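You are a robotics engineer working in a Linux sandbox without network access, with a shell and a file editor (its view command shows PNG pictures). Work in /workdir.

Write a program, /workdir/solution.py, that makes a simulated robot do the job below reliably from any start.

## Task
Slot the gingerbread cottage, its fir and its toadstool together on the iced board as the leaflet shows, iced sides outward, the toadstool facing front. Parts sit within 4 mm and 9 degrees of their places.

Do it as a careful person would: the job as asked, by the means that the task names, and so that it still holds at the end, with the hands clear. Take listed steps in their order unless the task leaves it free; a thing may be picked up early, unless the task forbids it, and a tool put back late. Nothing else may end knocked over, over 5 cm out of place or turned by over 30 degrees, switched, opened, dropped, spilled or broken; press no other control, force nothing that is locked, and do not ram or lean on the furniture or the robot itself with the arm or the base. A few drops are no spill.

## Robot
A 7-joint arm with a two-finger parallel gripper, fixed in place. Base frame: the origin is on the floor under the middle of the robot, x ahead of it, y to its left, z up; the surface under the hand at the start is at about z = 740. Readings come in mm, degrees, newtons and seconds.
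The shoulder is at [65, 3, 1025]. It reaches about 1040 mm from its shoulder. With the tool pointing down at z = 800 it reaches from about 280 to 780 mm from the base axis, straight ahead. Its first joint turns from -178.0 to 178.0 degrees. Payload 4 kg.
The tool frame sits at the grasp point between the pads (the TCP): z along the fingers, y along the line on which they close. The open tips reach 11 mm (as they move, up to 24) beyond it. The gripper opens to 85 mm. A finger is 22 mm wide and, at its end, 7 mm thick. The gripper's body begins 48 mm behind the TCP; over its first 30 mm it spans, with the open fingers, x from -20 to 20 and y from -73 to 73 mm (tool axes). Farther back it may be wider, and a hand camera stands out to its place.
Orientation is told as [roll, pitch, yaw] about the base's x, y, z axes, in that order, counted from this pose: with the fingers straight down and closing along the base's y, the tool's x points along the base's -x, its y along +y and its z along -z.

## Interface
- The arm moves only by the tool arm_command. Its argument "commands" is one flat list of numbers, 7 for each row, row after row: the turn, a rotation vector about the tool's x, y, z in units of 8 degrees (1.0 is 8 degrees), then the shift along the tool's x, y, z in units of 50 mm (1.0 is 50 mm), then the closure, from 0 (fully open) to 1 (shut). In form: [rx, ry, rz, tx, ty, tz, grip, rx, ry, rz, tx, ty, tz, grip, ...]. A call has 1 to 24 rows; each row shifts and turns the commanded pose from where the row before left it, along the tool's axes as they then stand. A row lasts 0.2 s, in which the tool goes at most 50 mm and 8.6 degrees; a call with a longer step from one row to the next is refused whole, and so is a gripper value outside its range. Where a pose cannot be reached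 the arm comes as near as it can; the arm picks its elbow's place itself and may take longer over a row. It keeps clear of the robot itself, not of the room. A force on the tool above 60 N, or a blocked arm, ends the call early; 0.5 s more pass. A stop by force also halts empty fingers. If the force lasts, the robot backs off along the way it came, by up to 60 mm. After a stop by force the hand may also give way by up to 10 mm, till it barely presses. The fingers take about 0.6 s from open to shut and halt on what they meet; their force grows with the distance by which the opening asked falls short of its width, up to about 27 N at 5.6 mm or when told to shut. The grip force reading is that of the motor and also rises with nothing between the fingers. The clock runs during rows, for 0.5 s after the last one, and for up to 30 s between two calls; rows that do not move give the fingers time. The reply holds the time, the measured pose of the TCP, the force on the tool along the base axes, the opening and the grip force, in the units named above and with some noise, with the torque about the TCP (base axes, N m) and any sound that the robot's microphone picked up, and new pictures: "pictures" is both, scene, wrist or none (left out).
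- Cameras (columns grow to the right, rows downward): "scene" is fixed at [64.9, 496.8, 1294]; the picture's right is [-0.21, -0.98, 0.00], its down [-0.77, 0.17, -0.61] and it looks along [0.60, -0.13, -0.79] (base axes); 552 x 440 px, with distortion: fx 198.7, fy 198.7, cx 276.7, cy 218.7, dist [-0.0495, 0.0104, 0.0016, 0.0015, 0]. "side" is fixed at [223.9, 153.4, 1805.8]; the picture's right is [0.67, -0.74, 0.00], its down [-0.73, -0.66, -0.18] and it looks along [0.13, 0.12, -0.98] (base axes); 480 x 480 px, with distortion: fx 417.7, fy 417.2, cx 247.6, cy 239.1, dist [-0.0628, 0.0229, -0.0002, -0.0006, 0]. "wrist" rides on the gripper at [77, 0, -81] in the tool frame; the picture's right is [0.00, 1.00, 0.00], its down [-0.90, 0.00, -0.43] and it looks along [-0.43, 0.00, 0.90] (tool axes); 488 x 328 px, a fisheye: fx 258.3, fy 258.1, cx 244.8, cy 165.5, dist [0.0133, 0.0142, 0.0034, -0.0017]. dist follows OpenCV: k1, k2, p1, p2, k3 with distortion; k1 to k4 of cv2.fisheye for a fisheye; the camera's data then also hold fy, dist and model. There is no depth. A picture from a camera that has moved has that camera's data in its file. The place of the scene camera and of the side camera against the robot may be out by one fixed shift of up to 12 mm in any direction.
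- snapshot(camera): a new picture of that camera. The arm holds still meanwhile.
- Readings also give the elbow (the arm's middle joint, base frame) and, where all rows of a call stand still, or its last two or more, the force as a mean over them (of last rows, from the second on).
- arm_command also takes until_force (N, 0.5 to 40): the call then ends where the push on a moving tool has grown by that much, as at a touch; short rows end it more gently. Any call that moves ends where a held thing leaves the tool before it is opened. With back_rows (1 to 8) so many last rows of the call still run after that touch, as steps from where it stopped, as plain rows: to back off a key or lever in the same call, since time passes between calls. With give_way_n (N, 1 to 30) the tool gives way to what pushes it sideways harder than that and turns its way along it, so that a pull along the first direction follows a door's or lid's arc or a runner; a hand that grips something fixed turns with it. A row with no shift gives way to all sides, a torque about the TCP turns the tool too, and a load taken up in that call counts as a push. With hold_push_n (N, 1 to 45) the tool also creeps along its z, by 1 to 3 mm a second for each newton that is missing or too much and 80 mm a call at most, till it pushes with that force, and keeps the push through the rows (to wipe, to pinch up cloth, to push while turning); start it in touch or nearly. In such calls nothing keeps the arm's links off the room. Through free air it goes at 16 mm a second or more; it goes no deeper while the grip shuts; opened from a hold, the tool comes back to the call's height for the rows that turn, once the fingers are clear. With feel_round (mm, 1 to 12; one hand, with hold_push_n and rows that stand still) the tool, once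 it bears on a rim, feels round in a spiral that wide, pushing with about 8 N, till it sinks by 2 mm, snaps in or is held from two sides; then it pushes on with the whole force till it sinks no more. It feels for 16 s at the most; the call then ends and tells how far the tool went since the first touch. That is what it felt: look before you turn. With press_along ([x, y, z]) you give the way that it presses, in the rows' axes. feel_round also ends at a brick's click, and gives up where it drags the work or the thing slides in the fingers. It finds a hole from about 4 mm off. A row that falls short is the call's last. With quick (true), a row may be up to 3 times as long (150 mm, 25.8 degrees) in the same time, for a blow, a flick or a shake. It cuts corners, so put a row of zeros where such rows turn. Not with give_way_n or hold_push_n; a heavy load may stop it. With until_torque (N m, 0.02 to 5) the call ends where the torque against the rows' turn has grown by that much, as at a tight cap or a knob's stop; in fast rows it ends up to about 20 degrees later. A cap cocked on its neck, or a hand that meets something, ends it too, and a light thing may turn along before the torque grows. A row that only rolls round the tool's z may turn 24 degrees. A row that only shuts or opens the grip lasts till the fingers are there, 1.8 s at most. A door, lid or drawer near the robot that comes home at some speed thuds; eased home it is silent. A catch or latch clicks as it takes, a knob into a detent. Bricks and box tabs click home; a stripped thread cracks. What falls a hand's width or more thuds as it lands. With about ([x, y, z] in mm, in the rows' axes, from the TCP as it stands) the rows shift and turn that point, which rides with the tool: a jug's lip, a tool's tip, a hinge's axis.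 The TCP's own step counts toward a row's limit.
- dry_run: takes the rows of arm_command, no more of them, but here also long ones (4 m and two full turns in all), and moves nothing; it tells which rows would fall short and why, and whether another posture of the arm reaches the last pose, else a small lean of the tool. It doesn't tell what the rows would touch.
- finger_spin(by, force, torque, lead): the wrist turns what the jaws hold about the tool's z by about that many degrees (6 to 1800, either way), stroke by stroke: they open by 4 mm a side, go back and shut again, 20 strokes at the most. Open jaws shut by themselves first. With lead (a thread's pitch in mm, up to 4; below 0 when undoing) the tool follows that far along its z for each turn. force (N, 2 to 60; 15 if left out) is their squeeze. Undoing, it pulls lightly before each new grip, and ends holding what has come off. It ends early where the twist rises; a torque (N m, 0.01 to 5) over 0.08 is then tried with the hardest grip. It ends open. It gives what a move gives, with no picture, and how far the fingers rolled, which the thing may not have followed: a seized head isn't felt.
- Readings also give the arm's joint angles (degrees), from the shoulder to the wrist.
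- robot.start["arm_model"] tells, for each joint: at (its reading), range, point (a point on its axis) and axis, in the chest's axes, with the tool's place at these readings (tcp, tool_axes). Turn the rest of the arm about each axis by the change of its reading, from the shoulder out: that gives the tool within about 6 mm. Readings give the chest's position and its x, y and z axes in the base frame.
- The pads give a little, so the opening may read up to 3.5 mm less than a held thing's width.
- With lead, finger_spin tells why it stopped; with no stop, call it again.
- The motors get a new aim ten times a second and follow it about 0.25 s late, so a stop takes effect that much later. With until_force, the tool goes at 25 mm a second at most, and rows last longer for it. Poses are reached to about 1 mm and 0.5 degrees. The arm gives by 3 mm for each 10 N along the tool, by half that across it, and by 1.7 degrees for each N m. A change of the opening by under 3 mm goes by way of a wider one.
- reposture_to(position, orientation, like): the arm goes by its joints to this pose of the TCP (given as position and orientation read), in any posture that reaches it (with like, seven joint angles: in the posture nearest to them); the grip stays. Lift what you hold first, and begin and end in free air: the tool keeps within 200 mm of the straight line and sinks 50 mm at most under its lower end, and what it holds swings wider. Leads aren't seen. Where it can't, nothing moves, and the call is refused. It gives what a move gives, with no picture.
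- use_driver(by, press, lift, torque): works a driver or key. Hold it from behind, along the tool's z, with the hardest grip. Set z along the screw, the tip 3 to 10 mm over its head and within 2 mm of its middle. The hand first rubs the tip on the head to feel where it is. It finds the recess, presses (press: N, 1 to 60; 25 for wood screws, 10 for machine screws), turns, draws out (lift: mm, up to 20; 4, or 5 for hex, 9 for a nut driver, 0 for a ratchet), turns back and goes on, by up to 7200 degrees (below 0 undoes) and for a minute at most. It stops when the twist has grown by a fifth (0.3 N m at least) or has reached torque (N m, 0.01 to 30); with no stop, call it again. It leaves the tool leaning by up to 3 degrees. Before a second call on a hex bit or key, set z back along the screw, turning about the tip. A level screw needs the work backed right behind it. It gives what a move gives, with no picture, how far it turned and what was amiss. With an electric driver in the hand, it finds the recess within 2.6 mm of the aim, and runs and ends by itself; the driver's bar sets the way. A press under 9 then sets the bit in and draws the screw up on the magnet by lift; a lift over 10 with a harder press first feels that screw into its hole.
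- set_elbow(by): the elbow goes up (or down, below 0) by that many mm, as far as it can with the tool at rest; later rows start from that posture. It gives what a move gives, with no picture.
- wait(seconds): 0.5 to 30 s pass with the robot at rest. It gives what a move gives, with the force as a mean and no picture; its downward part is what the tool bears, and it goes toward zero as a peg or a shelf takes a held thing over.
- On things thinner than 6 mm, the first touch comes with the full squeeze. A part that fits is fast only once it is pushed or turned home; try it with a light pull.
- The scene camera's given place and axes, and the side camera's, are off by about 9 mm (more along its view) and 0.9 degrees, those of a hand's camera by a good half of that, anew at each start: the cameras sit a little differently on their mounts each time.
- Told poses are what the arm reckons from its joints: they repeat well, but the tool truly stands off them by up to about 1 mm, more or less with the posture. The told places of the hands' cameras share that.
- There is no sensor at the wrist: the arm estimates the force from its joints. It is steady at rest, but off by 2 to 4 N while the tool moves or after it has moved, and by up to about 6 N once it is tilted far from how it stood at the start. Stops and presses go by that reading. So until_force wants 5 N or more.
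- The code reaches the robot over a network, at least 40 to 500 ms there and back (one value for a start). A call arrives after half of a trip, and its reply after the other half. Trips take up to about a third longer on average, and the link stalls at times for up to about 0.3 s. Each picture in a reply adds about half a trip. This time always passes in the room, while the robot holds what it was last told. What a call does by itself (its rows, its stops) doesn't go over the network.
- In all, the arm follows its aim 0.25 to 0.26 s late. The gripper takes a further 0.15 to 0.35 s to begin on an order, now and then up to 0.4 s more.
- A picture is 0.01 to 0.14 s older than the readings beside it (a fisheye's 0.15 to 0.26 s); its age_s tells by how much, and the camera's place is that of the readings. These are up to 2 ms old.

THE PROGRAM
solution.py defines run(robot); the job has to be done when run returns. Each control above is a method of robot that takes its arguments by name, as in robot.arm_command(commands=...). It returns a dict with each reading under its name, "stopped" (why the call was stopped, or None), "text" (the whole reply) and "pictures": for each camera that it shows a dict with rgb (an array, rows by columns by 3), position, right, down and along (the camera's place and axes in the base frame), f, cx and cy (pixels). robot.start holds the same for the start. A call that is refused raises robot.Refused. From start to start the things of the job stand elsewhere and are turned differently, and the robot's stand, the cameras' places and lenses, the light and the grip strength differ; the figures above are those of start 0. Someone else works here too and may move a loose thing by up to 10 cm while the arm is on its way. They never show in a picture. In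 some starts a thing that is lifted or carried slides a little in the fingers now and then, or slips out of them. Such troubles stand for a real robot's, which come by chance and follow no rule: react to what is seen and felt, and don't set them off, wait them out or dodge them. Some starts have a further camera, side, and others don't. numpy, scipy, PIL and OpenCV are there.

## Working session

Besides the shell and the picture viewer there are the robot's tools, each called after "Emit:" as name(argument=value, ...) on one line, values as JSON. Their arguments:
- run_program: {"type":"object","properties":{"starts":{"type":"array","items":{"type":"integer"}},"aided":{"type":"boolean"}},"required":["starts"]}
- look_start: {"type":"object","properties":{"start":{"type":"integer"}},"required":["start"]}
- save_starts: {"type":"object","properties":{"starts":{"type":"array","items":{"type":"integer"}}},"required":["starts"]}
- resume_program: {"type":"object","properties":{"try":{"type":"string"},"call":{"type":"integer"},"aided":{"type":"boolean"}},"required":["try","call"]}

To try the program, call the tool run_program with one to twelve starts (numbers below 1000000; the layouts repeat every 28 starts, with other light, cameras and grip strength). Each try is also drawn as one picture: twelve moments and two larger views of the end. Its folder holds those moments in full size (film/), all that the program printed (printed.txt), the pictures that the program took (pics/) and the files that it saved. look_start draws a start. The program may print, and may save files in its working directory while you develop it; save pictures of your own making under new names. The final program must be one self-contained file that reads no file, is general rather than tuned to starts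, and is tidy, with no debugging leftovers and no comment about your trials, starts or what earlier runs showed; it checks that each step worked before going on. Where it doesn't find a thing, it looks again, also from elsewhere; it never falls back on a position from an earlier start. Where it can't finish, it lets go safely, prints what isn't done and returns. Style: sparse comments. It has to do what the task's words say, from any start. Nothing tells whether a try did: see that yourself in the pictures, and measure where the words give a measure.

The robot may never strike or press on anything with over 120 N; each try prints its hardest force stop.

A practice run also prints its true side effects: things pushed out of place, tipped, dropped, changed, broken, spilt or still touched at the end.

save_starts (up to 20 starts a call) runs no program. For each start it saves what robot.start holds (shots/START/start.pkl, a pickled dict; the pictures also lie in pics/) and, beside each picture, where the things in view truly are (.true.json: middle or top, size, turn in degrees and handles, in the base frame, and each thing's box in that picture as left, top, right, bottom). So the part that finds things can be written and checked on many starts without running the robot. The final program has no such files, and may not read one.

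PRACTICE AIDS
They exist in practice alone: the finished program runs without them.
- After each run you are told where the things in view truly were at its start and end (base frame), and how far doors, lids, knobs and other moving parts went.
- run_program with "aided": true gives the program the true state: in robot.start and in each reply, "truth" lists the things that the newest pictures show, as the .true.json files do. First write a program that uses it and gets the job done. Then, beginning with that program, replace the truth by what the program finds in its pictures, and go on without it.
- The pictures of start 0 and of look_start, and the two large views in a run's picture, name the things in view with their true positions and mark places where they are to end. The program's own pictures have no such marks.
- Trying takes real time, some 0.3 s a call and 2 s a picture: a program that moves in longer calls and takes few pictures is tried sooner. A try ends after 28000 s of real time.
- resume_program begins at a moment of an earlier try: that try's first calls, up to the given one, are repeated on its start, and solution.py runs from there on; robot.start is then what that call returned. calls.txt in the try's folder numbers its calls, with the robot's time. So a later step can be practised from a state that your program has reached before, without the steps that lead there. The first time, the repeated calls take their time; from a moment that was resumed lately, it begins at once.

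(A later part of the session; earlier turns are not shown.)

View /tmp/m_side_0.png

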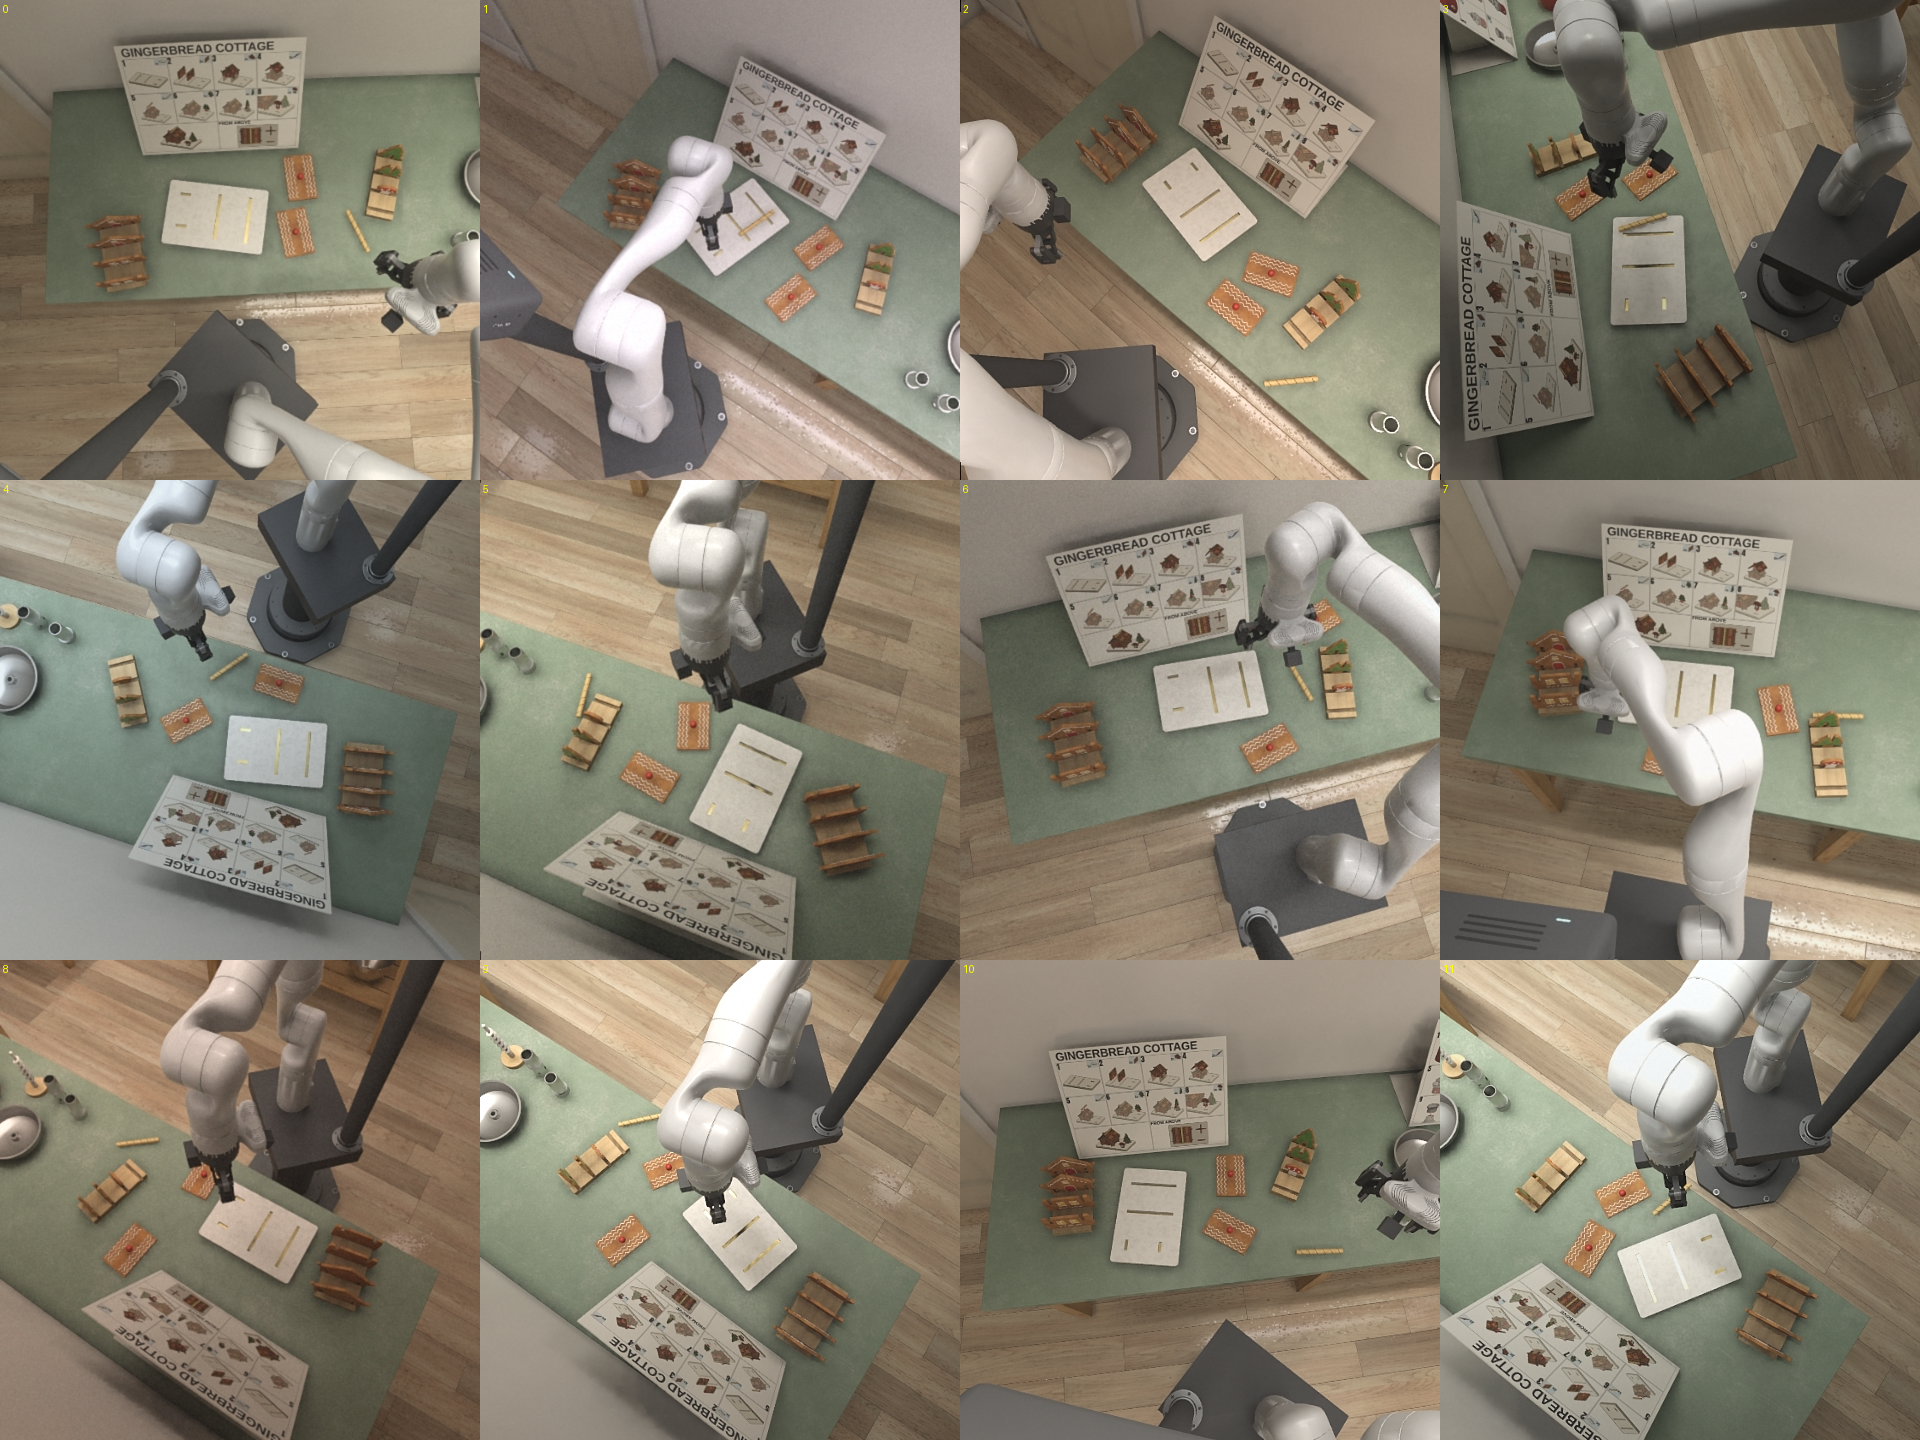

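```bash
cd /workdir; cat > survey2.py <<'E'
import json,pickle,glob,numpy as np
for s in range(28):
    d=pickle.load(open(f'shots/{s}/start.pkl','rb'))
    th={}
    for c in ['scene','side','wrist']:
        j=json.load(open(f'shots/{s}/pics/000_{c}.true.json'))
        for t in j['things']:
            th[(t['name'],tuple(t['centre']))]=t
    def f(n):
        return ' '.join('%d,%d/%d'%(t['centre'][0],t['centre'][1],t['yaw'])+('z%d'%t['centre'][2] if 'wafer' in n else '')+('T%d'%t['tilt'] if t['tilt'] else '') for k,t in sorted(th.items()) if n in k[0])
    g=[t for k,t in th.items() if 'gable' in k[0] or 'wall' in k[0]]
    g.sort(key=lambda t:np.hypot(*t['centre'][:2]))
    print(s,'B',f('board'),'L',f('cottage leaflet'),'W',f('wafer'),'R',f('roof'),'G',''.join(t['name'][12] for t in g),g[-1]['centre'][:2],set(t['yaw'] for t in g),'F',f('pointed'),'T',f('toad'),'z',[t['foot_top_z'][0] for k,t in th.items() if 'board' in k[0]])
E
python3 survey2.py; grep -v '^==' /tmp/survey.txt | sed 's/\[[^]]*\]//' | awk -F']' '{print $1}' | sort | uniq -c
```

```text
0 B 338,379/125 L  W 560,80/67z746 R 448,199/-36 569,288/-41 G wwgg [152.0, 551.0] {-37.0} F 769,145/-61 T 682,96/-61 z [740.0]
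1 B 363,440/-155 L 565,615/-45 W 423,433/-156z762 R 466,212/-63 576,331/-66 G wwgg [128.0, 652.0] {-21.0} F 738,276/-30 T 688,189/-30 z [740.0]
2 B 298,551/123 L  W 468,107/0z746 R 363,284/46 455,356/65 G wwgg [159.0, 773.0] {-49.0} F 622,299/-55 T 541,241/-55 z [740.0]
3 B 384,381/120 L 534,617/-50 W 452,290/-133z762 R 504,166/-22 625,292/-23 G wwgg [196.0, 593.0] {-26.0} F 772,268/-39 T 709,190/-39 z [740.0]
4 B 436,479/-33 L  W 439,220/7z746 R 342,323/-137 607,295/-90 G wwgg [310.0, 713.0] {-34.0} F 728,224/-14 T 703,127/-14 z [740.0]
5 B 254,455/40 L 461,606/-44 W 535,76/-120z746 R 311,264/-24 454,342/37 G wwgg [129.0, 700.0] {-13.0} F 595,235/-45 T 525,164/-45 z [740.0]
6 B 503,140/86 L 736,210/-90 W 477,-85/-167z746 R 329,36/15 622,-171/18 G wwgg [524.0, 487.0] {-89.0} F 522,-187/-101 T 423,-169/-101 z [740.0]
7 B 592,163/95 L 817,165/-85 W 612,-220/-81z746 R 429,142/-4 602,-80/-71 G wwgg [655.0, 468.0] {-74.0} F 577,-191/-78 T 479,-212/-78 z [740.0]
8 B 261,377/-44 L 444,635/-46 W 528,39/174z746T9 R 364,187/-41 591,346/129 G wwgg [120.0, 585.0] {-36.0} F 675,218/-56 T 592,162/-56 z [740.0]
9 B 242,418/-61 L 408,668/-48 W 445,67/-179z746 R 391,215/-77 542,381/-62 G wwgg [162.0, 710.0] {-45.0} F 647,200/-59 T 561,149/-59 z [740.0]
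10 B 247,530/-146 L  W 441,129/-50z746 R 343,342/8 472,437/129 G wwgg [206.0, 774.0] {-45.0} F 669,329/-76 T 572,304/-76 z [740.0]
11 B 350,461/-167 L  W 343,296/-149z746 R 464,264/110 562,387/-39 G wwgg [190.0, 668.0] {-37.0} F 695,242/-49 T 619,177/-49 z [740.0]
12 B 409,425/60 L  W 784,276/172z746 R 521,249/-41 609,361/-45 G wwgg [252.0, 745.0] {-15.0} F 726,222/-35 T 669,140/-35 z [740.0]
13 B 324,489/-132 L 570,674/-44 W 437,372/3z746 R 476,229/45 581,408/-151 G wwgg [175.0, 655.0] {-46.0} F 669,183/-47 T 595,115/-47 z [740.0]
14 B 314,413/71 L 513,598/-45 W 606,70/41z746 R 400,198/-16 514,295/-150 G wwgg [192.0, 687.0] {-20.0} F 628,192/-47 T 555,124/-47 z [740.0]
15 B 482,259/-175 L  W 416,172/79z762 R 401,21/-77 560,3/-9 G wwgg [547.0, 451.0] {-119.0} F 524,-174/-111 T 431,-138/-111 z [740.0]
16 B 276,481/-125 L  W 477,83/84z746T144 R 374,305/151 560,420/-45 G wwgg [162.0, 693.0] {-52.0} F 624,258/-29 T 575,171/-29 z [740.0]
17 B 288,412/18 L 496,605/-46 W 667,91/2z746 R 374,163/-65 469,270/-152 G wwgg [150.0, 694.0] {-10.0} F 683,271/-29 T 635,184/-29 z [740.0]
18 B 323,361/50 L 549,511/-41 W 561,-26/-70z746 R 406,146/-34 729,261/44 G wwgg [246.0, 669.0] {-53.0} F 666,164/-45 T 595,93/-45 z [740.0]
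19 B 361,328/-140 L  W 523,7/52z756T10 R 407,134/-43 545,221/7 G wwgg [162.0, 589.0] {-45.0} F 682,166/-46 T 610,96/-46 z [740.0]
20 B 235,459/30 L 478,633/-45 W 442,425/40z746 R 343,250/-137 499,295/-64 G wwgg [114.0, 681.0] {-49.0} F 645,276/-31 T 594,191/-31 z [740.0]
21 B 300,430/131 L  W 372,494/-127z760T13 R 453,166/-48 714,367/-169 G wwgg [150.0, 640.0] {-48.0} F 654,163/-40 T 591,86/-40 z [740.0]
22 B 373,500/-117 L  W 491,465/49z746 R 446,255/-164 560,357/-65 G wwgg [221.0, 761.0] {-26.0} F 708,332/-43 T 640,258/-43 z [740.0]
23 B 354,493/48 L  W 735,296/129z746 R 486,307/-42 600,410/-129 G wwgg [265.0, 740.0] {-14.0} F 657,204/-59 T 571,152/-59 z [740.0]
24 B 191,483/12 L  W 244,379/-1z746 R 309,242/54 492,454/-95 G wwgg [98.0, 718.0] {-67.0} F 476,244/-43 T 407,171/-43 z [740.0]
25 B 558,122/-143 L 829,103/-90 W 505,-356/141z746T169 R 493,-161/-2 625,-107/-112 G wwgg [675.0, 392.0] {-94.0} F 714,-297/-96 T 615,-288/-96 z [740.0]
26 B 305,484/-104 L 513,669/-45 W 442,406/-139z746T75 R 439,234/-150 514,388/-64 G wwgg [200.0, 759.0] {-49.0} F 670,236/-51 T 592,173/-51 z [740.0]
27 B 312,426/-38 L  W 399,392/39z762 R 404,195/22 567,320/-43 G wwgg [97.0, 626.0] {-16.0} F 745,221/-79 T 647,202/-79 z [740.0]
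     14     cottage leaflet  [420.0, 193.0, 265.0
      2     fountain auger  [23.0, 23.0, 146.0
      2     fountain basin  [175.0, 175.0, 40.0
     56     gingerbread gable  [145.0, 7.0, 99.0
     56     gingerbread roof panel  [78.0, 124.0, 23.0
     56     gingerbread wall  [120.0, 7.0, 70.0
     28     iced cottage board  [260.0, 170.0, 16.0
      8     long biscuit rack  [100.0, 186.0, 20.0
      5     lower fountain column  [43.0, 43.0, 95.0
     28     pointed fir biscuit  [68.0, 7.0, 90.0
     19     short biscuit rack  [70.0, 186.0, 20.0
     28     short fir biscuit  [68.0, 7.0, 74.0
     28     toadstool biscuit  [52.0, 7.0, 58.0
      6     upper fountain column  [43.0, 43.0, 79.0
     28     wafer roll  [120.0, 12.0, 12.0
```

```bash
cd /workdir; mkdir -p dev; cat > dev/base0.py <<'E'
import numpy as np, cv2, pickle, json
from scipy.spatial.transform import Rotation as Rot
R0=np.diag([-1.,1.,-1.])
def Rof(o): return Rot.from_euler('xyz',o,degrees=True).as_matrix()@R0
def Rz(a): return Rot.from_euler('z',a,degrees=True).as_matrix()
class Arm:
    def __init__(s,robot):
        s.r=robot; s.last=robot.start; s.grip=0.
    @property
    def p(s): return np.array(s.last['position'],float)
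    @property
    def R(s): return Rof(s.last['orientation'])
    def rows(s,p,R,step=45,astep=8):
        p0,Ra=s.p,s.R
        rv=Rot.from_matrix(Ra.T@R).as_rotvec()
        n=int(max(1,np.ceil(np.linalg.norm(p-p0)/step),np.ceil(np.degrees(np.linalg.norm(rv))/astep)))
        out=[]
        for i in range(n):
            Ri=Ra@Rot.from_rotvec(rv*i/n).as_matrix()
            out.append(list(np.degrees(rv)/n/8)+list(Ri.T@(p-p0)/n/50)+[s.grip])
        return out
    def go(s,p,R,step=45,**kw):
        p=np.array(p,float)
        rows=s.rows(p,R,step)
        for i in range(0,len(rows),24):
            s.last=s.r.arm_command(commands=[float(x) for r in rows[i:i+24] for x in r],**kw)
            if s.last['stopped']: print('STOP',s.last['stopped']); break
        e=s.p-p
        print('go',p.round(1),'err',e.round(1),np.degrees(Rot.from_matrix(s.R@R.T).as_rotvec()).round(2),'F',s.last['ft_force'],'J',s.last['joint angles'],'t',s.last['time'])
        return s.last
    def cam_to(s,target,dist,yaw,elev):
        # optical axis: elev degrees below horizontal
        R=Rz(yaw)@Rof([0,-(90-elev-25.6),0])
        al=R@np.array([-0.4325,0,0.9016])
        c=np.array(target)-dist*al
        return c-R@np.array([77,0,-81.]),R
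E
cat dev/base0.py > solution.py; cat >> solution.py <<'E'
def run(robot):
    a=Arm(robot)
    print(json.dumps(robot.start.get('truth'))[:1500])
    a.go([480,200,1060],Rof([0,-30,0]))
    # leaflet face
    def face(u,h): return np.array([736-96+h*0.45,210+u,740+h*0.89])
    p,R=a.cam_to(face(0,190),300,0,27); a.go(p,R); r=robot.snapshot(camera='wrist'); print(r['text']); print(r.keys())
    for h in (225,150):
        for u in ((150,50,-50,-150) if h>200 else (-150,-50,50,150)):
            p,R=a.cam_to(face(u,h),150,0,30); a.go(p,R); robot.snapshot(camera='wrist')
    for u in (100,-100):
        p,R=a.cam_to(face(u,65),160,0,42); a.go(p,R); robot.snapshot(camera='wrist')
    print(a.last['text'])
E
```

```text
(no output)
```

Emit:
run_program(starts=[6], aided=true)

```text
start 6: the program ran to its end; ended at 23 s after 23 calls; force stops 0; side effects: none; picture: runs/004_start6/film.png
truly, at the start (base frame, mm): iced cottage board middle [503.0, 140.0, 748.0], turned 86.0 degrees; gingerbread wall middle [374.0, 484.0, 785.0], turned -89.0 degrees; gingerbread gable middle [474.0, 486.0, 799.0], turned -89.0 degrees; gingerbread roof panel middle [329.0, 36.0, 751.0], turned 15.0 degrees; gingerbread wall middle [424.0, 485.0, 785.0], turned -89.0 degrees; gingerbread gable middle [524.0, 487.0, 799.0], turned -89.0 degrees; gingerbread roof panel middle [622.0, -171.0, 751.0], turned 18.0 degrees; wafer roll middle [477.0, -85.0, 746.0], turned -167.0 degrees; toadstool biscuit middle [423.0, -169.0, 779.0], turned -101.0 degrees; short fir biscuit middle [473.0, -178.0, 787.0], turned -101.0 degrees; pointed fir biscuit middle [522.0, -187.0, 795.0], turned -101.0 degrees; short biscuit rack middle [448.0, -173.0, 750.0], turned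 -101.0 degrees; cottage leaflet middle [736.0, 210.0, 873.0], turned -90.0 degrees
truly, at the end (base frame, mm): iced cottage board middle [503.0, 140.0, 748.0], turned 86.0 degrees; gingerbread wall middle [374.0, 484.0, 785.0], turned -89.0 degrees; gingerbread gable middle [474.0, 486.0, 799.0], turned -89.0 degrees; gingerbread roof panel middle [329.0, 36.0, 751.0], turned 15.0 degrees; gingerbread wall middle [424.0, 485.0, 785.0], turned -89.0 degrees; gingerbread gable middle [524.0, 487.0, 799.0], turned -89.0 degrees; gingerbread roof panel middle [622.0, -171.0, 751.0], turned 18.0 degrees; wafer roll middle [477.0, -85.0, 746.0], turned -167.0 degrees; toadstool biscuit middle [423.0, -169.0, 779.0], turned -101.0 degrees; short fir biscuit middle [473.0, -178.0, 787.0], turned -101.0 degrees; pointed fir biscuit middle [522.0, -187.0, 795.0], turned -101.0 degrees; cottage leaflet middle [736.0, 210.0, 873.0], turned -90.0 degrees; short biscuit rack middle [448.0, -173.0, 750.0], turned -101.0 degrees; long biscuit rack middle [449.0, 485.0, 750.0], turned -89.0 degrees
0, 12.0, 12.0], "yaw": -167.0, "tilt": 0, "foot_top_z": [740.0, 752.0]}, {"name": "toadstool biscuit", "centre": [423.0, -169.0, 779.0], "size": [52.0, 7.0, 58.0], "yaw": -101.0, "tilt": 0, "foot_top_z": [750.0, 808.0]}, {"name": "short fir biscuit", "centre": [473.0, -178.0, 787.0], "size": [68.0, 7.0, 74.0], "yaw": -101.0, "tilt": 0, "foot_top_z": [750.0, 824.0]}, {"name": "pointed fir 
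go [ 480.  200. 1060.] err [-0.3 -0.2  0.1] [ 0.09 -0.1  -0.15] F [1.0, 0.0, -1.0] J [-11.2, 11.0, -56.0, 105.0, 38.1, 51.4, 117.6] t 1.9
go [ 568.5  210.  1027.6] err [-0.4  0.8 -0.8] [-0.08  0.3   0.14] F [1.1, -1.4, -0.4] J [-1.2, 21.6, -46.0, 103.4, 58.9, 45.0, 103.6] t 3.5
taken
dict_keys(['stopped', 'text', 'taken', 'truth', 'pictures'])
go [720.6 360.  991.9] err [-0.3 -0.1  0.6] [-0.08 -0.1   0.04] F [1.1, -1.1, 0.7] J [20.3, 50.8, -40.2, 57.2, 61.4, 62.7, 116.4] t 5.8
go [720.6 260.  991.9] err [0.7 0.1 0.4] [ 0.16 -0.2   0.21] F [1.5, 0.5, -0.4] J [7.1, 43.9, -41.4, 72.2, 59.9, 53.5, 117.7] t 7.5
go [720.6 160.  991.9] err [-0.3 -1.1  0.4] [-0.08 -0.1  -0.06] F [0.8, -0.5, 0.3] J [-6.7, 39.9, -44.5, 81.4, 59.0, 47.1, 122.8] t 9.4
go [720.6  60.  991.9] err [-0.9 -0.5 -0.3] [-0.08  0.3  -0.06] F [1.9, -0.7, -0.7] J [-20.8, 38.3, -47.7, 85.9, 55.5, 41.9, 133.2] t 11.5
go [686.9  60.  925.1] err [0.9 0.7 0.5] [-0.25 -0.2  -0.17] F [0.9, -1.0, 1.0] J [-17.0, 37.3, -38.5, 98.4, 66.2, 29.7, 117.8] t 13.1
go [686.9 160.  925.1] err [-0.5  0.5 -1. ] [-0.08 -0.   -0.06] F [1.3, -1.4, 0.8] J [-3.6, 39.6, -37.5, 93.7, 68.0, 37.1, 108.2] t 14.9
go [686.9 260.  925.1] err [-0.9 -0.6  0.7] [0.  0.2 0. ] F [0.5, 0.1, 0.2] J [9.0, 43.7, -36.6, 84.7, 66.7, 45.1, 104.2] t 16.7
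go [686.9 360.  925.1] err [1.  0.1 0.5] [0.  0.2 0. ] F [1.4, -0.4, 0.6] J [21.2, 50.2, -35.6, 70.5, 64.9, 53.8, 104.4] t 18.5
go [652.4 310.  859.3] err [-0.3 -0.3 -0.2] [ 0.55 -0.2   0.13] F [-0.3, -0.2, -0.6] J [12.5, 52.8, -40.6, 76.6, 59.1, 52.7, 109.7] t 20.5
go [652.4 110.  859.3] err [-0.9  0.7  1.1] [ 0.09 -0.2   0.24] F [1.3, -0.5, 1.2] J [-12.7, 45.4, -43.1, 94.4, 60.2, 40.6, 120.6] t 22.7
time: 22.7
position: [651.5, 110.7, 860.4]
orientation: [0.1, -22.6, 0.2]
ft_force: [1.3, -0.5, 1.2]
moment: [0.09, 0.33, -0.27]
gripper_width: 85.2
grip_force: 0.1
joint angles: [-12.7, 45.4, -43.1, 94.4, 60.2, 40.6, 120.6]
elbow: [348.1, -72.1, 1323.3]
joints allow a turn about the tool's z of: [360.0, -60.0]
chest position: [-0.0, 0.2, 1024.7]
chest axes: [[1.0, 0.0, 0.0], [0.0, 1.0, 0.0], [0.0, 0.0, 1.0]]
```

```bash
cd /workdir; ls runs/004_start6 runs/004_start6/pics | head -60; cat > dev/mont.py <<'E'
import sys
from PIL import Image,ImageDraw
import argparse
ap=argparse.ArgumentParser(); ap.add_argument('files',nargs='+'); ap.add_argument('-c',type=int,default=3); ap.add_argument('-s',type=float,default=1); ap.add_argument('-r',type=int,default=0); ap.add_argument('-o',default='/tmp/m.png'); ap.add_argument('--crop',default='')
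a=ap.parse_args()
ims=[]
for f in a.files:
    im=Image.open(f).convert('RGB')
    if a.crop: im=im.crop([int(x) for x in a.crop.split(',')])
    if a.r: im=im.rotate(a.r,expand=True)
    im=im.resize((int(im.width*a.s),int(im.height*a.s)),Image.BICUBIC)
    ImageDraw.Draw(im).text((3,3),'/'.join(f.split('/')[-3::2])[:-4],fill='yellow'); ims.append(im)
w=max(i.width for i in ims);h=max(i.height for i in ims)
c=min(a.c,len(ims))
M=Image.new('RGB',(w*c,h*((len(ims)+c-1)//c)))
for i,im in enumerate(ims): M.paste(im,(i%c*w,i//c*h))
M.save(a.o)
E
python3 dev/mont.py $(ls runs/004_start6/pics/*wrist.png | tail -11 | head -5) -r 180 -c 2 -s 1.7
```

```text
runs/004_start6:
calls.txt
film
film.png
pics
printed.txt
solution.py

runs/004_start6/pics:
000_scene.json
000_scene.png
000_side.json
000_side.png
000_wrist.json
000_wrist.png
003_wrist.json
003_wrist.png
006_wrist.json
006_wrist.png
008_wrist.json
008_wrist.png
010_wrist.json
010_wrist.png
013_wrist.json
013_wrist.png
015_wrist.json
015_wrist.png
017_wrist.json
017_wrist.png
020_wrist.json
020_wrist.png
022_wrist.json
022_wrist.png
024_wrist.json
024_wrist.png
027_wrist.json
027_wrist.png
```

View /tmp/m.png

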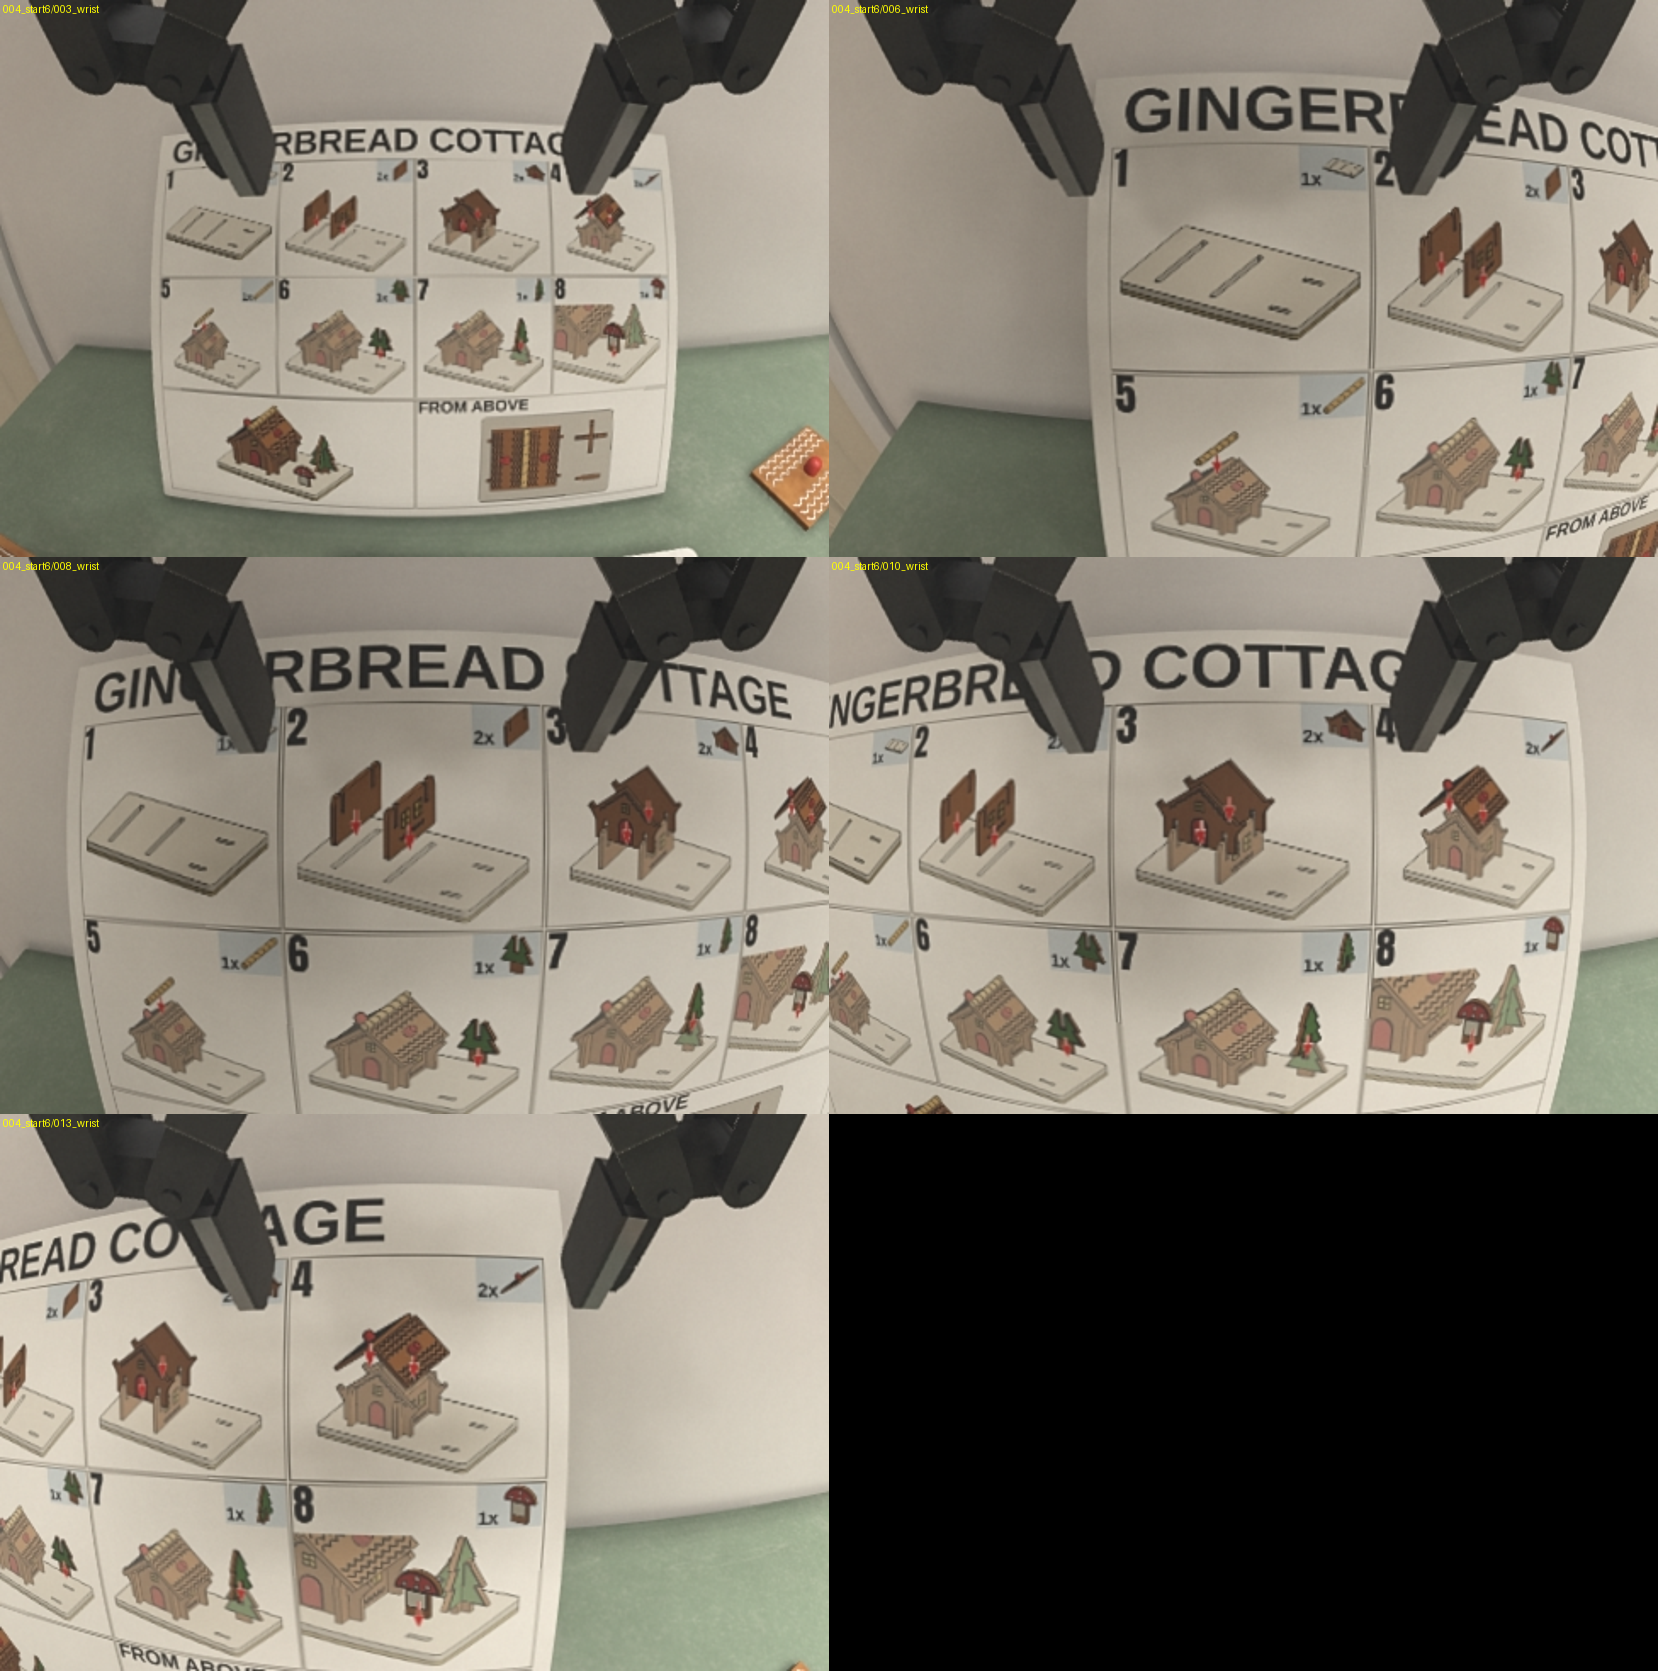

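```bash
cd /workdir; P=runs/004_start6/pics; python3 dev/mont.py $P/024_wrist.png $P/027_wrist.png $P/015_wrist.png $P/022_wrist.png -r 180 -c 2 -s 3 --crop 134,65,354,245
```

```text
(no output)
```

View /tmp/m.png

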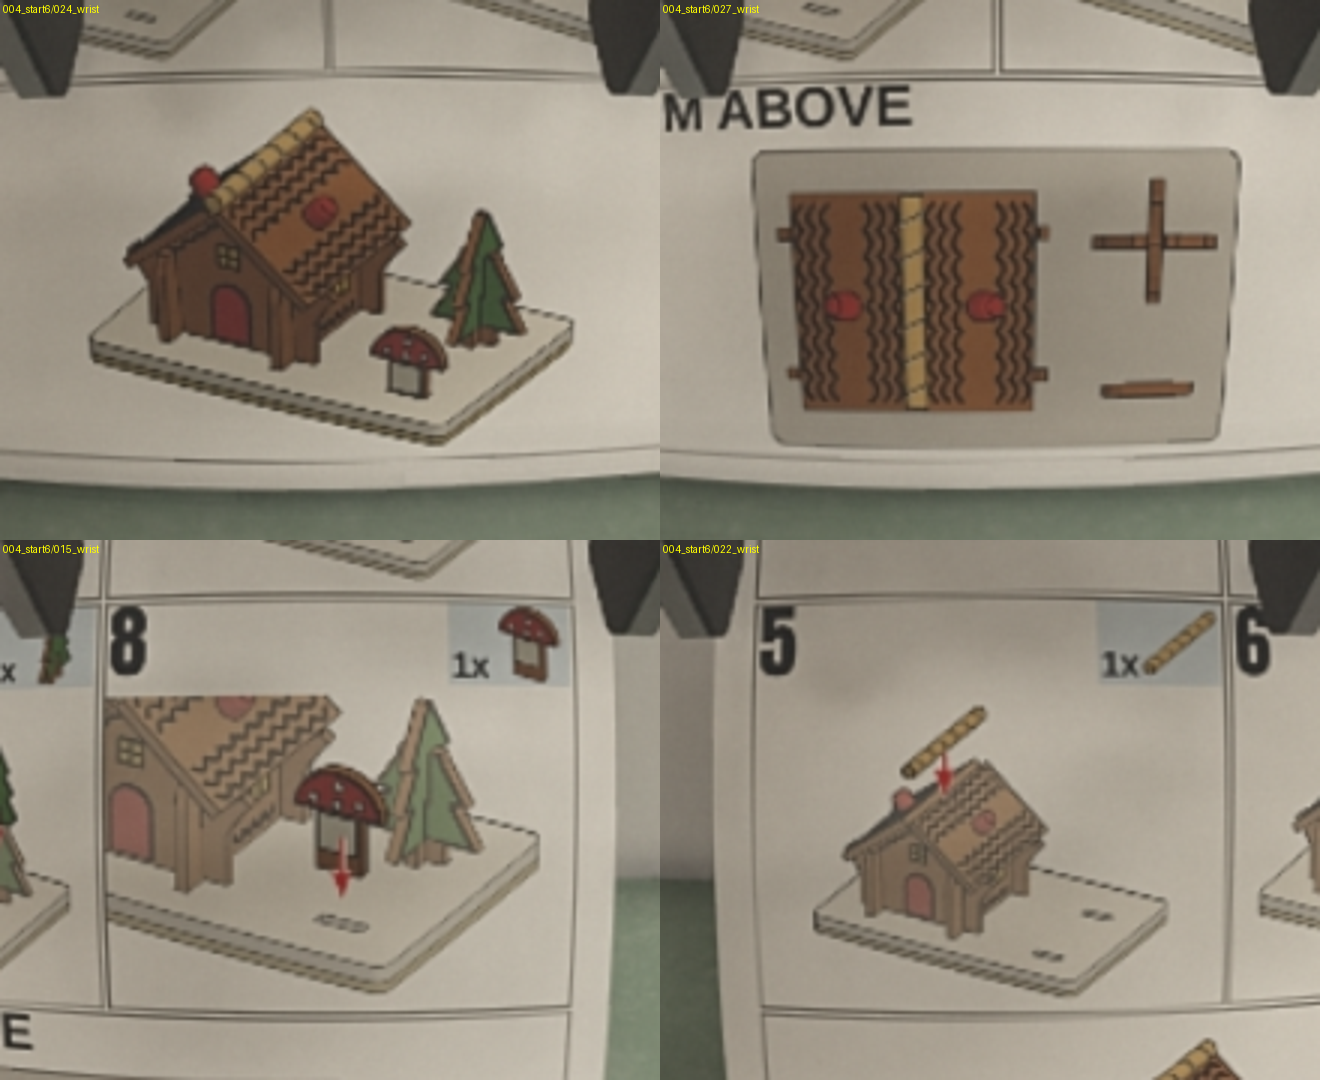

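```bash
cd /workdir; cat >> dev/base0.py <<'E'
def wrap(a): return (a+180)%360-180
def decomp(p,R):
    az=np.degrees(np.arctan2(p[1],p[0]))
    z=R[:,2]; ax=np.cross([0,0,-1.],z); s=np.linalg.norm(ax)
    tv=ax/s*np.arctan2(s,-z[2]) if s>1e-9 else np.zeros(3)
    Ru=Rot.from_rotvec(-tv).as_matrix()@R
    yaw=np.degrees(np.arctan2(Ru[1,0],Ru[0,0]))
    return np.array([az,np.hypot(p[0],p[1]),p[2],wrap(yaw-az),tv[0],tv[1]])
def comp(v):
    a=np.radians(v[0])
    return np.array([v[1]*np.cos(a),v[1]*np.sin(a),v[2]]),Rot.from_rotvec([v[4],v[5],0]).as_matrix()@Rz(v[0]+v[3]+180)@R0
def path(a,poses,**kw):
    p,R=a.p,a.R; rows=[]
    for q,Q in poses:
        rv=Rot.from_matrix(R.T@Q).as_rotvec()
        n=int(max(1,np.ceil(np.linalg.norm(q-p)/49),np.ceil(np.degrees(np.linalg.norm(rv))/8.4)))
        for i in range(n):
            Ri=R@Rot.from_rotvec(rv*i/n).as_matrix()
            rows.append(list(np.degrees(rv)/n/8)+list(Ri.T@(q-p)/n/50)+[a.grip])
        p,R=q,Q
    for i in range(0,len(rows),24):
        a.last=a.r.arm_command(commands=[float(x) for r in rows[i:i+24] for x in r],**kw)
        if a.last['stopped']: print('STOP',a.last['stopped']); break
    print('path',len(rows),p.round(1),'err',(a.p-p).round(1),np.degrees(Rot.from_matrix(a.R@R.T).as_rotvec()).round(2),'F',a.last['ft_force'],'J',a.last['joint angles'],'t',a.last['time'])
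def travel(a,p,R,zs=960):
    v0=decomp(a.p,a.R); v1=decomp(p,R)
    u0=v0.copy();u1=v1.copy(); u0[2]=max(zs,v0[2]); u1[2]=max(zs,v1[2])
    n=int(max(1,abs(u1[0]+u1[3]-u0[0]-u0[3])/7,abs(u1[0]-u0[0])/4))
    path(a,[comp(u0+(u1-u0)*i/n) for i in range(n+1)]+[(np.array(p,float),R)])
E
cat dev/base0.py > solution.py; cat >> solution.py <<'E'
def run(robot):
    a=Arm(robot); log=[]
    def snap(tag):
        r=robot.snapshot(camera='wrist'); log.append((tag,{k:v for k,v in a.last.items() if k!='pictures'},r['pictures']['wrist']))
    def view(tag,t,d,yaw,el,zs=960):
        p,R=a.cam_to(t,d,yaw,el); travel(a,p,R,zs); a.last=robot.wait(seconds=0.5); snap(tag)
    a.go([480,20,1080],a.R)
    a.last=robot.reposture_to(position=[450,140,1080],orientation=[0,0,-163],like=[17,20,0,90,0,70,0]); print(a.last['text']); snap('top')
    B=np.array([503,140,756.])
    for yaw,el,d in ((180,64.4,300),(180,90,230),(110,64.4,250),(70,80,220),(250,64.4,250),(300,50,250),(180,50,200)): view('board',B,d,yaw,el)
    for o in ((0,-95),(0,-10),(-45,85),(40,85)):
        view('slot',B+[o[0],o[1],0],150,176,90,860)
    for o in ((-45,85),(40,85),(-50,-10),(0,-95)):
        view('slot',B+[o[0],o[1],0],140,86,70,860)
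    view('wall',[374,484,790],170,-5,35); view('wall',[374,484,790],170,-40,35); view('wall',[400,484,810],160,-89,64.4)
    view('gable',[500,484,830],160,-89,64.4); view('gable',[524,487,800],180,-140,30);view('gable',[524,487,800],170,-179,28); view('gable',[474,487,820],170,-179,60); view('gable',[474,487,820],190,-10,50)
    view('toad',[423,-169,785],150,10,35); view('fir',[473,-178,800],160,20,55); view('fir',[473,-178,810],160,79,64.4); view('fir',[522,-187,795],160,140,32); view('fir',[522,-187,795],150,169,32); view('fir',[473,-178,790],160,-140,40); view('fir',[473,-178,790],160,-60,35)
    view('roof',[329,36,750],160,195,90); view('roof',[329,36,750],150,105,45);view('roof',[329,36,750],150,195,50)
    view('wafer',[477,-85,746],190,193,80)
    travel(a,np.array([503,180,830.]),Rz(180)@R0)
    for g in (0,0.3,0.6,0.7,0.8,0.9,1.0):
        a.grip=g; a.last=robot.arm_command(commands=[0,0,0,0,0,0,g]*3); print(g,a.last['gripper_width'],a.last['grip_force'],a.last['time'],a.last['position']); snap('grip')
    pickle.dump(log,open('log.pkl','wb'))
E
```

```text
(no output)
```

Emit:
run_program(starts=[6])

```text
start 6: the program ran to its end; ended at 217 s after 125 calls; force stops 0; side effects: none; picture: runs/005_start6/film.png
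truly, at the start (base frame, mm): iced cottage board middle [503.0, 140.0, 748.0], turned 86.0 degrees; gingerbread wall middle [374.0, 484.0, 785.0], turned -89.0 degrees; gingerbread gable middle [474.0, 486.0, 799.0], turned -89.0 degrees; gingerbread roof panel middle [329.0, 36.0, 751.0], turned 15.0 degrees; gingerbread wall middle [424.0, 485.0, 785.0], turned -89.0 degrees; gingerbread gable middle [524.0, 487.0, 799.0], turned -89.0 degrees; gingerbread roof panel middle [622.0, -171.0, 751.0], turned 18.0 degrees; wafer roll middle [477.0, -85.0, 746.0], turned -167.0 degrees; toadstool biscuit middle [423.0, -169.0, 779.0], turned -101.0 degrees; short fir biscuit middle [473.0, -178.0, 787.0], turned -101.0 degrees; pointed fir biscuit middle [522.0, -187.0, 795.0], turned -101.0 degrees; short biscuit rack middle [448.0, -173.0, 750.0], turned -101.0 degrees; cottage leaflet middle [736.0, 210.0, 873.0], turned -90.0 degrees
truly, at the end (base frame, mm): iced cottage board middle [503.0, 140.0, 748.0], turned 86.0 degrees; gingerbread wall middle [374.0, 484.0, 785.0], turned -89.0 degrees; gingerbread gable middle [474.0, 486.0, 799.0], turned -89.0 degrees; gingerbread roof panel middle [329.0, 36.0, 751.0], turned 15.0 degrees; gingerbread wall middle [424.0, 485.0, 785.0], turned -89.0 degrees; gingerbread gable middle [524.0, 487.0, 799.0], turned -89.0 degrees; gingerbread roof panel middle [622.0, -171.0, 751.0], turned 18.0 degrees; wafer roll middle [477.0, -85.0, 746.0], turned -167.0 degrees; toadstool biscuit middle [423.0, -169.0, 779.0], turned -101.0 degrees; short fir biscuit middle [473.0, -178.0, 787.0], turned -101.0 degrees; pointed fir biscuit middle [522.0, -187.0, 795.0], turned -101.0 degrees; cottage leaflet middle [736.0,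 210.0, 873.0], turned -90.0 degrees; long biscuit rack middle [449.0, 485.0, 750.0], turned -89.0 degrees; short biscuit rack middle [448.0, -173.0, 750.0], turned -101.0 degrees
.7, 3.0, 2.3, -3.9, 114.2, 34.6] t 111.4
path 15 [564.1 487.7 860.2] err [-53.6  -4.9  99.8] [ 25.86 -23.03  76.24] F [0.8, 0.3, 1.2] J [46.5, 69.7, 3.0, 2.4, -3.9, 114.2, 34.1] t 114.3
path 14 [476.1 487.  892.3] err [-0.3  0.4 -0. ] [0.1  0.1  0.39] F [1.2, 1.6, 1.1] J [53.5, 56.1, 16.9, 45.7, -17.2, 83.2, -39.5] t 119.6
path 28 [446.9 491.8 906.2] err [ 0.4  0.1 -0.6] [-0.1   0.02 -0.32] F [1.0, -0.6, 1.5] J [54.2, 46.2, -8.4, 65.1, 21.6, 65.6, 101.5] t 128.5
path 53 [ 407.2 -171.8  838.2] err [ 2.   0.5 -0.1] [-0.24 -0.14  0.35] F [0.0, -1.3, 0.0] J [-21.8, 27.1, 30.4, 137.0, -89.2, 37.8, -39.4] t 144.2
path 8 [ 470.5 -178.9  863.7] err [ 0.1 -1.   0.9] [ 0.  -0.  -0.1] F [0.8, 1.4, 0.0] J [7.4, 36.0, 53.6, 109.9, -48.1, 52.5, -88.7] t 148.5
path 12 [ 474.5 -170.3  873.3] err [ 0.1 -0.4  0.4] [ 0.12  0.08 -0.1 ] F [0.0, 0.2, 0.2] J [5.9, 35.0, 43.2, 101.8, -28.7, 55.0, -51.8] t 153.5
path 21 [ 542.9 -204.6  852.6] err [-3.00e-01  1.00e-01  1.09e+02] [-0.95 -1.94 -0.01] F [0.0, 1.9, 1.2] J [-32.7, 60.6, -23.0, 32.8, 8.5, 117.0, -22.0] t 160.5
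path 8 [ 540.5 -190.6  847.3] err [  1.6 -10.4 114.1] [ -0.64  -2.76 -18.2 ] F [-0.1, 0.5, 1.0] J [-23.8, 58.8, 2.3, 33.3, -4.6, 117.4, -4.7] t 164.6
path 13 [ 487.6 -165.8  850.8] err [-1.1 -0.1  0.2] [0.01 0.14 0.16] F [1.9, 0.4, 0.7] J [-13.1, 43.6, -6.7, 85.8, 24.0, 70.0, 35.6] t 169.6
path 17 [ 460.9 -157.   848.9] err [-0.5  0.4 -0.3] [ 0.09 -0.15 -0.2 ] F [1.9, -1.1, 1.6] J [-7.9, 26.8, -4.3, 127.4, 73.8, 27.0, 56.3] t 175.6
path 21 [295.8  27.1 803.7] err [  2.2  -1.1 156.4] [-0.57  0.36  0.89] F [0.7, 0.3, -0.2] J [-23.6, -21.0, -11.6, 144.8, -26.5, 35.8, 46.8] t 182.1
path 17 [330.7  29.6 805.2] err [-26.7  -3.2 154.6] [-17.46 -37.61  69.27] F [-0.2, -0.3, 0.1] J [-29.8, -15.6, -15.9, 140.0, -25.9, 41.5, 30.2] t 185.5
path 11 [330.7  36.5 805.6] err [-0.1  0.9  0.2] [ 0.19  0.05 -0.15] F [1.8, 1.7, 0.2] J [-0.7, 31.2, -13.0, 123.4, 11.3, 41.1, -5.9] t 191.0
path 11 [458.2 -89.3 834.4] err [ 0.4 -0.9  0.5] [-0.07 -0.12 -0.13] F [0.6, 0.8, 1.0] J [-29.2, 26.0, -13.1, 124.8, -7.7, 16.3, 38.0] t 196.0
path 13 [503. 180. 830.] err [-0.6  0.2  0.6] [0.  0.1 0. ] F [0.4, 0.7, 1.1] J [18.1, 37.4, -5.9, 97.2, 5.0, 45.7, -26.3] t 201.4
0 85.2 0.2 202.8 [502.4, 180.0, 830.3]
0.3 60.0 0.0 205.0 [502.4, 180.0, 830.2]
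0.6 34.0 0.0 207.3 [502.4, 180.0, 830.2]
0.7 25.2 0.0 209.6 [502.4, 180.0, 830.2]
0.8 17.2 0.1 211.8 [502.4, 180.0, 830.2]
0.9 8.3 0.1 213.8 [502.4, 180.0, 830.2]
1.0 0.0 27.6 216.1 [502.4, 180.0, 830.2]
```

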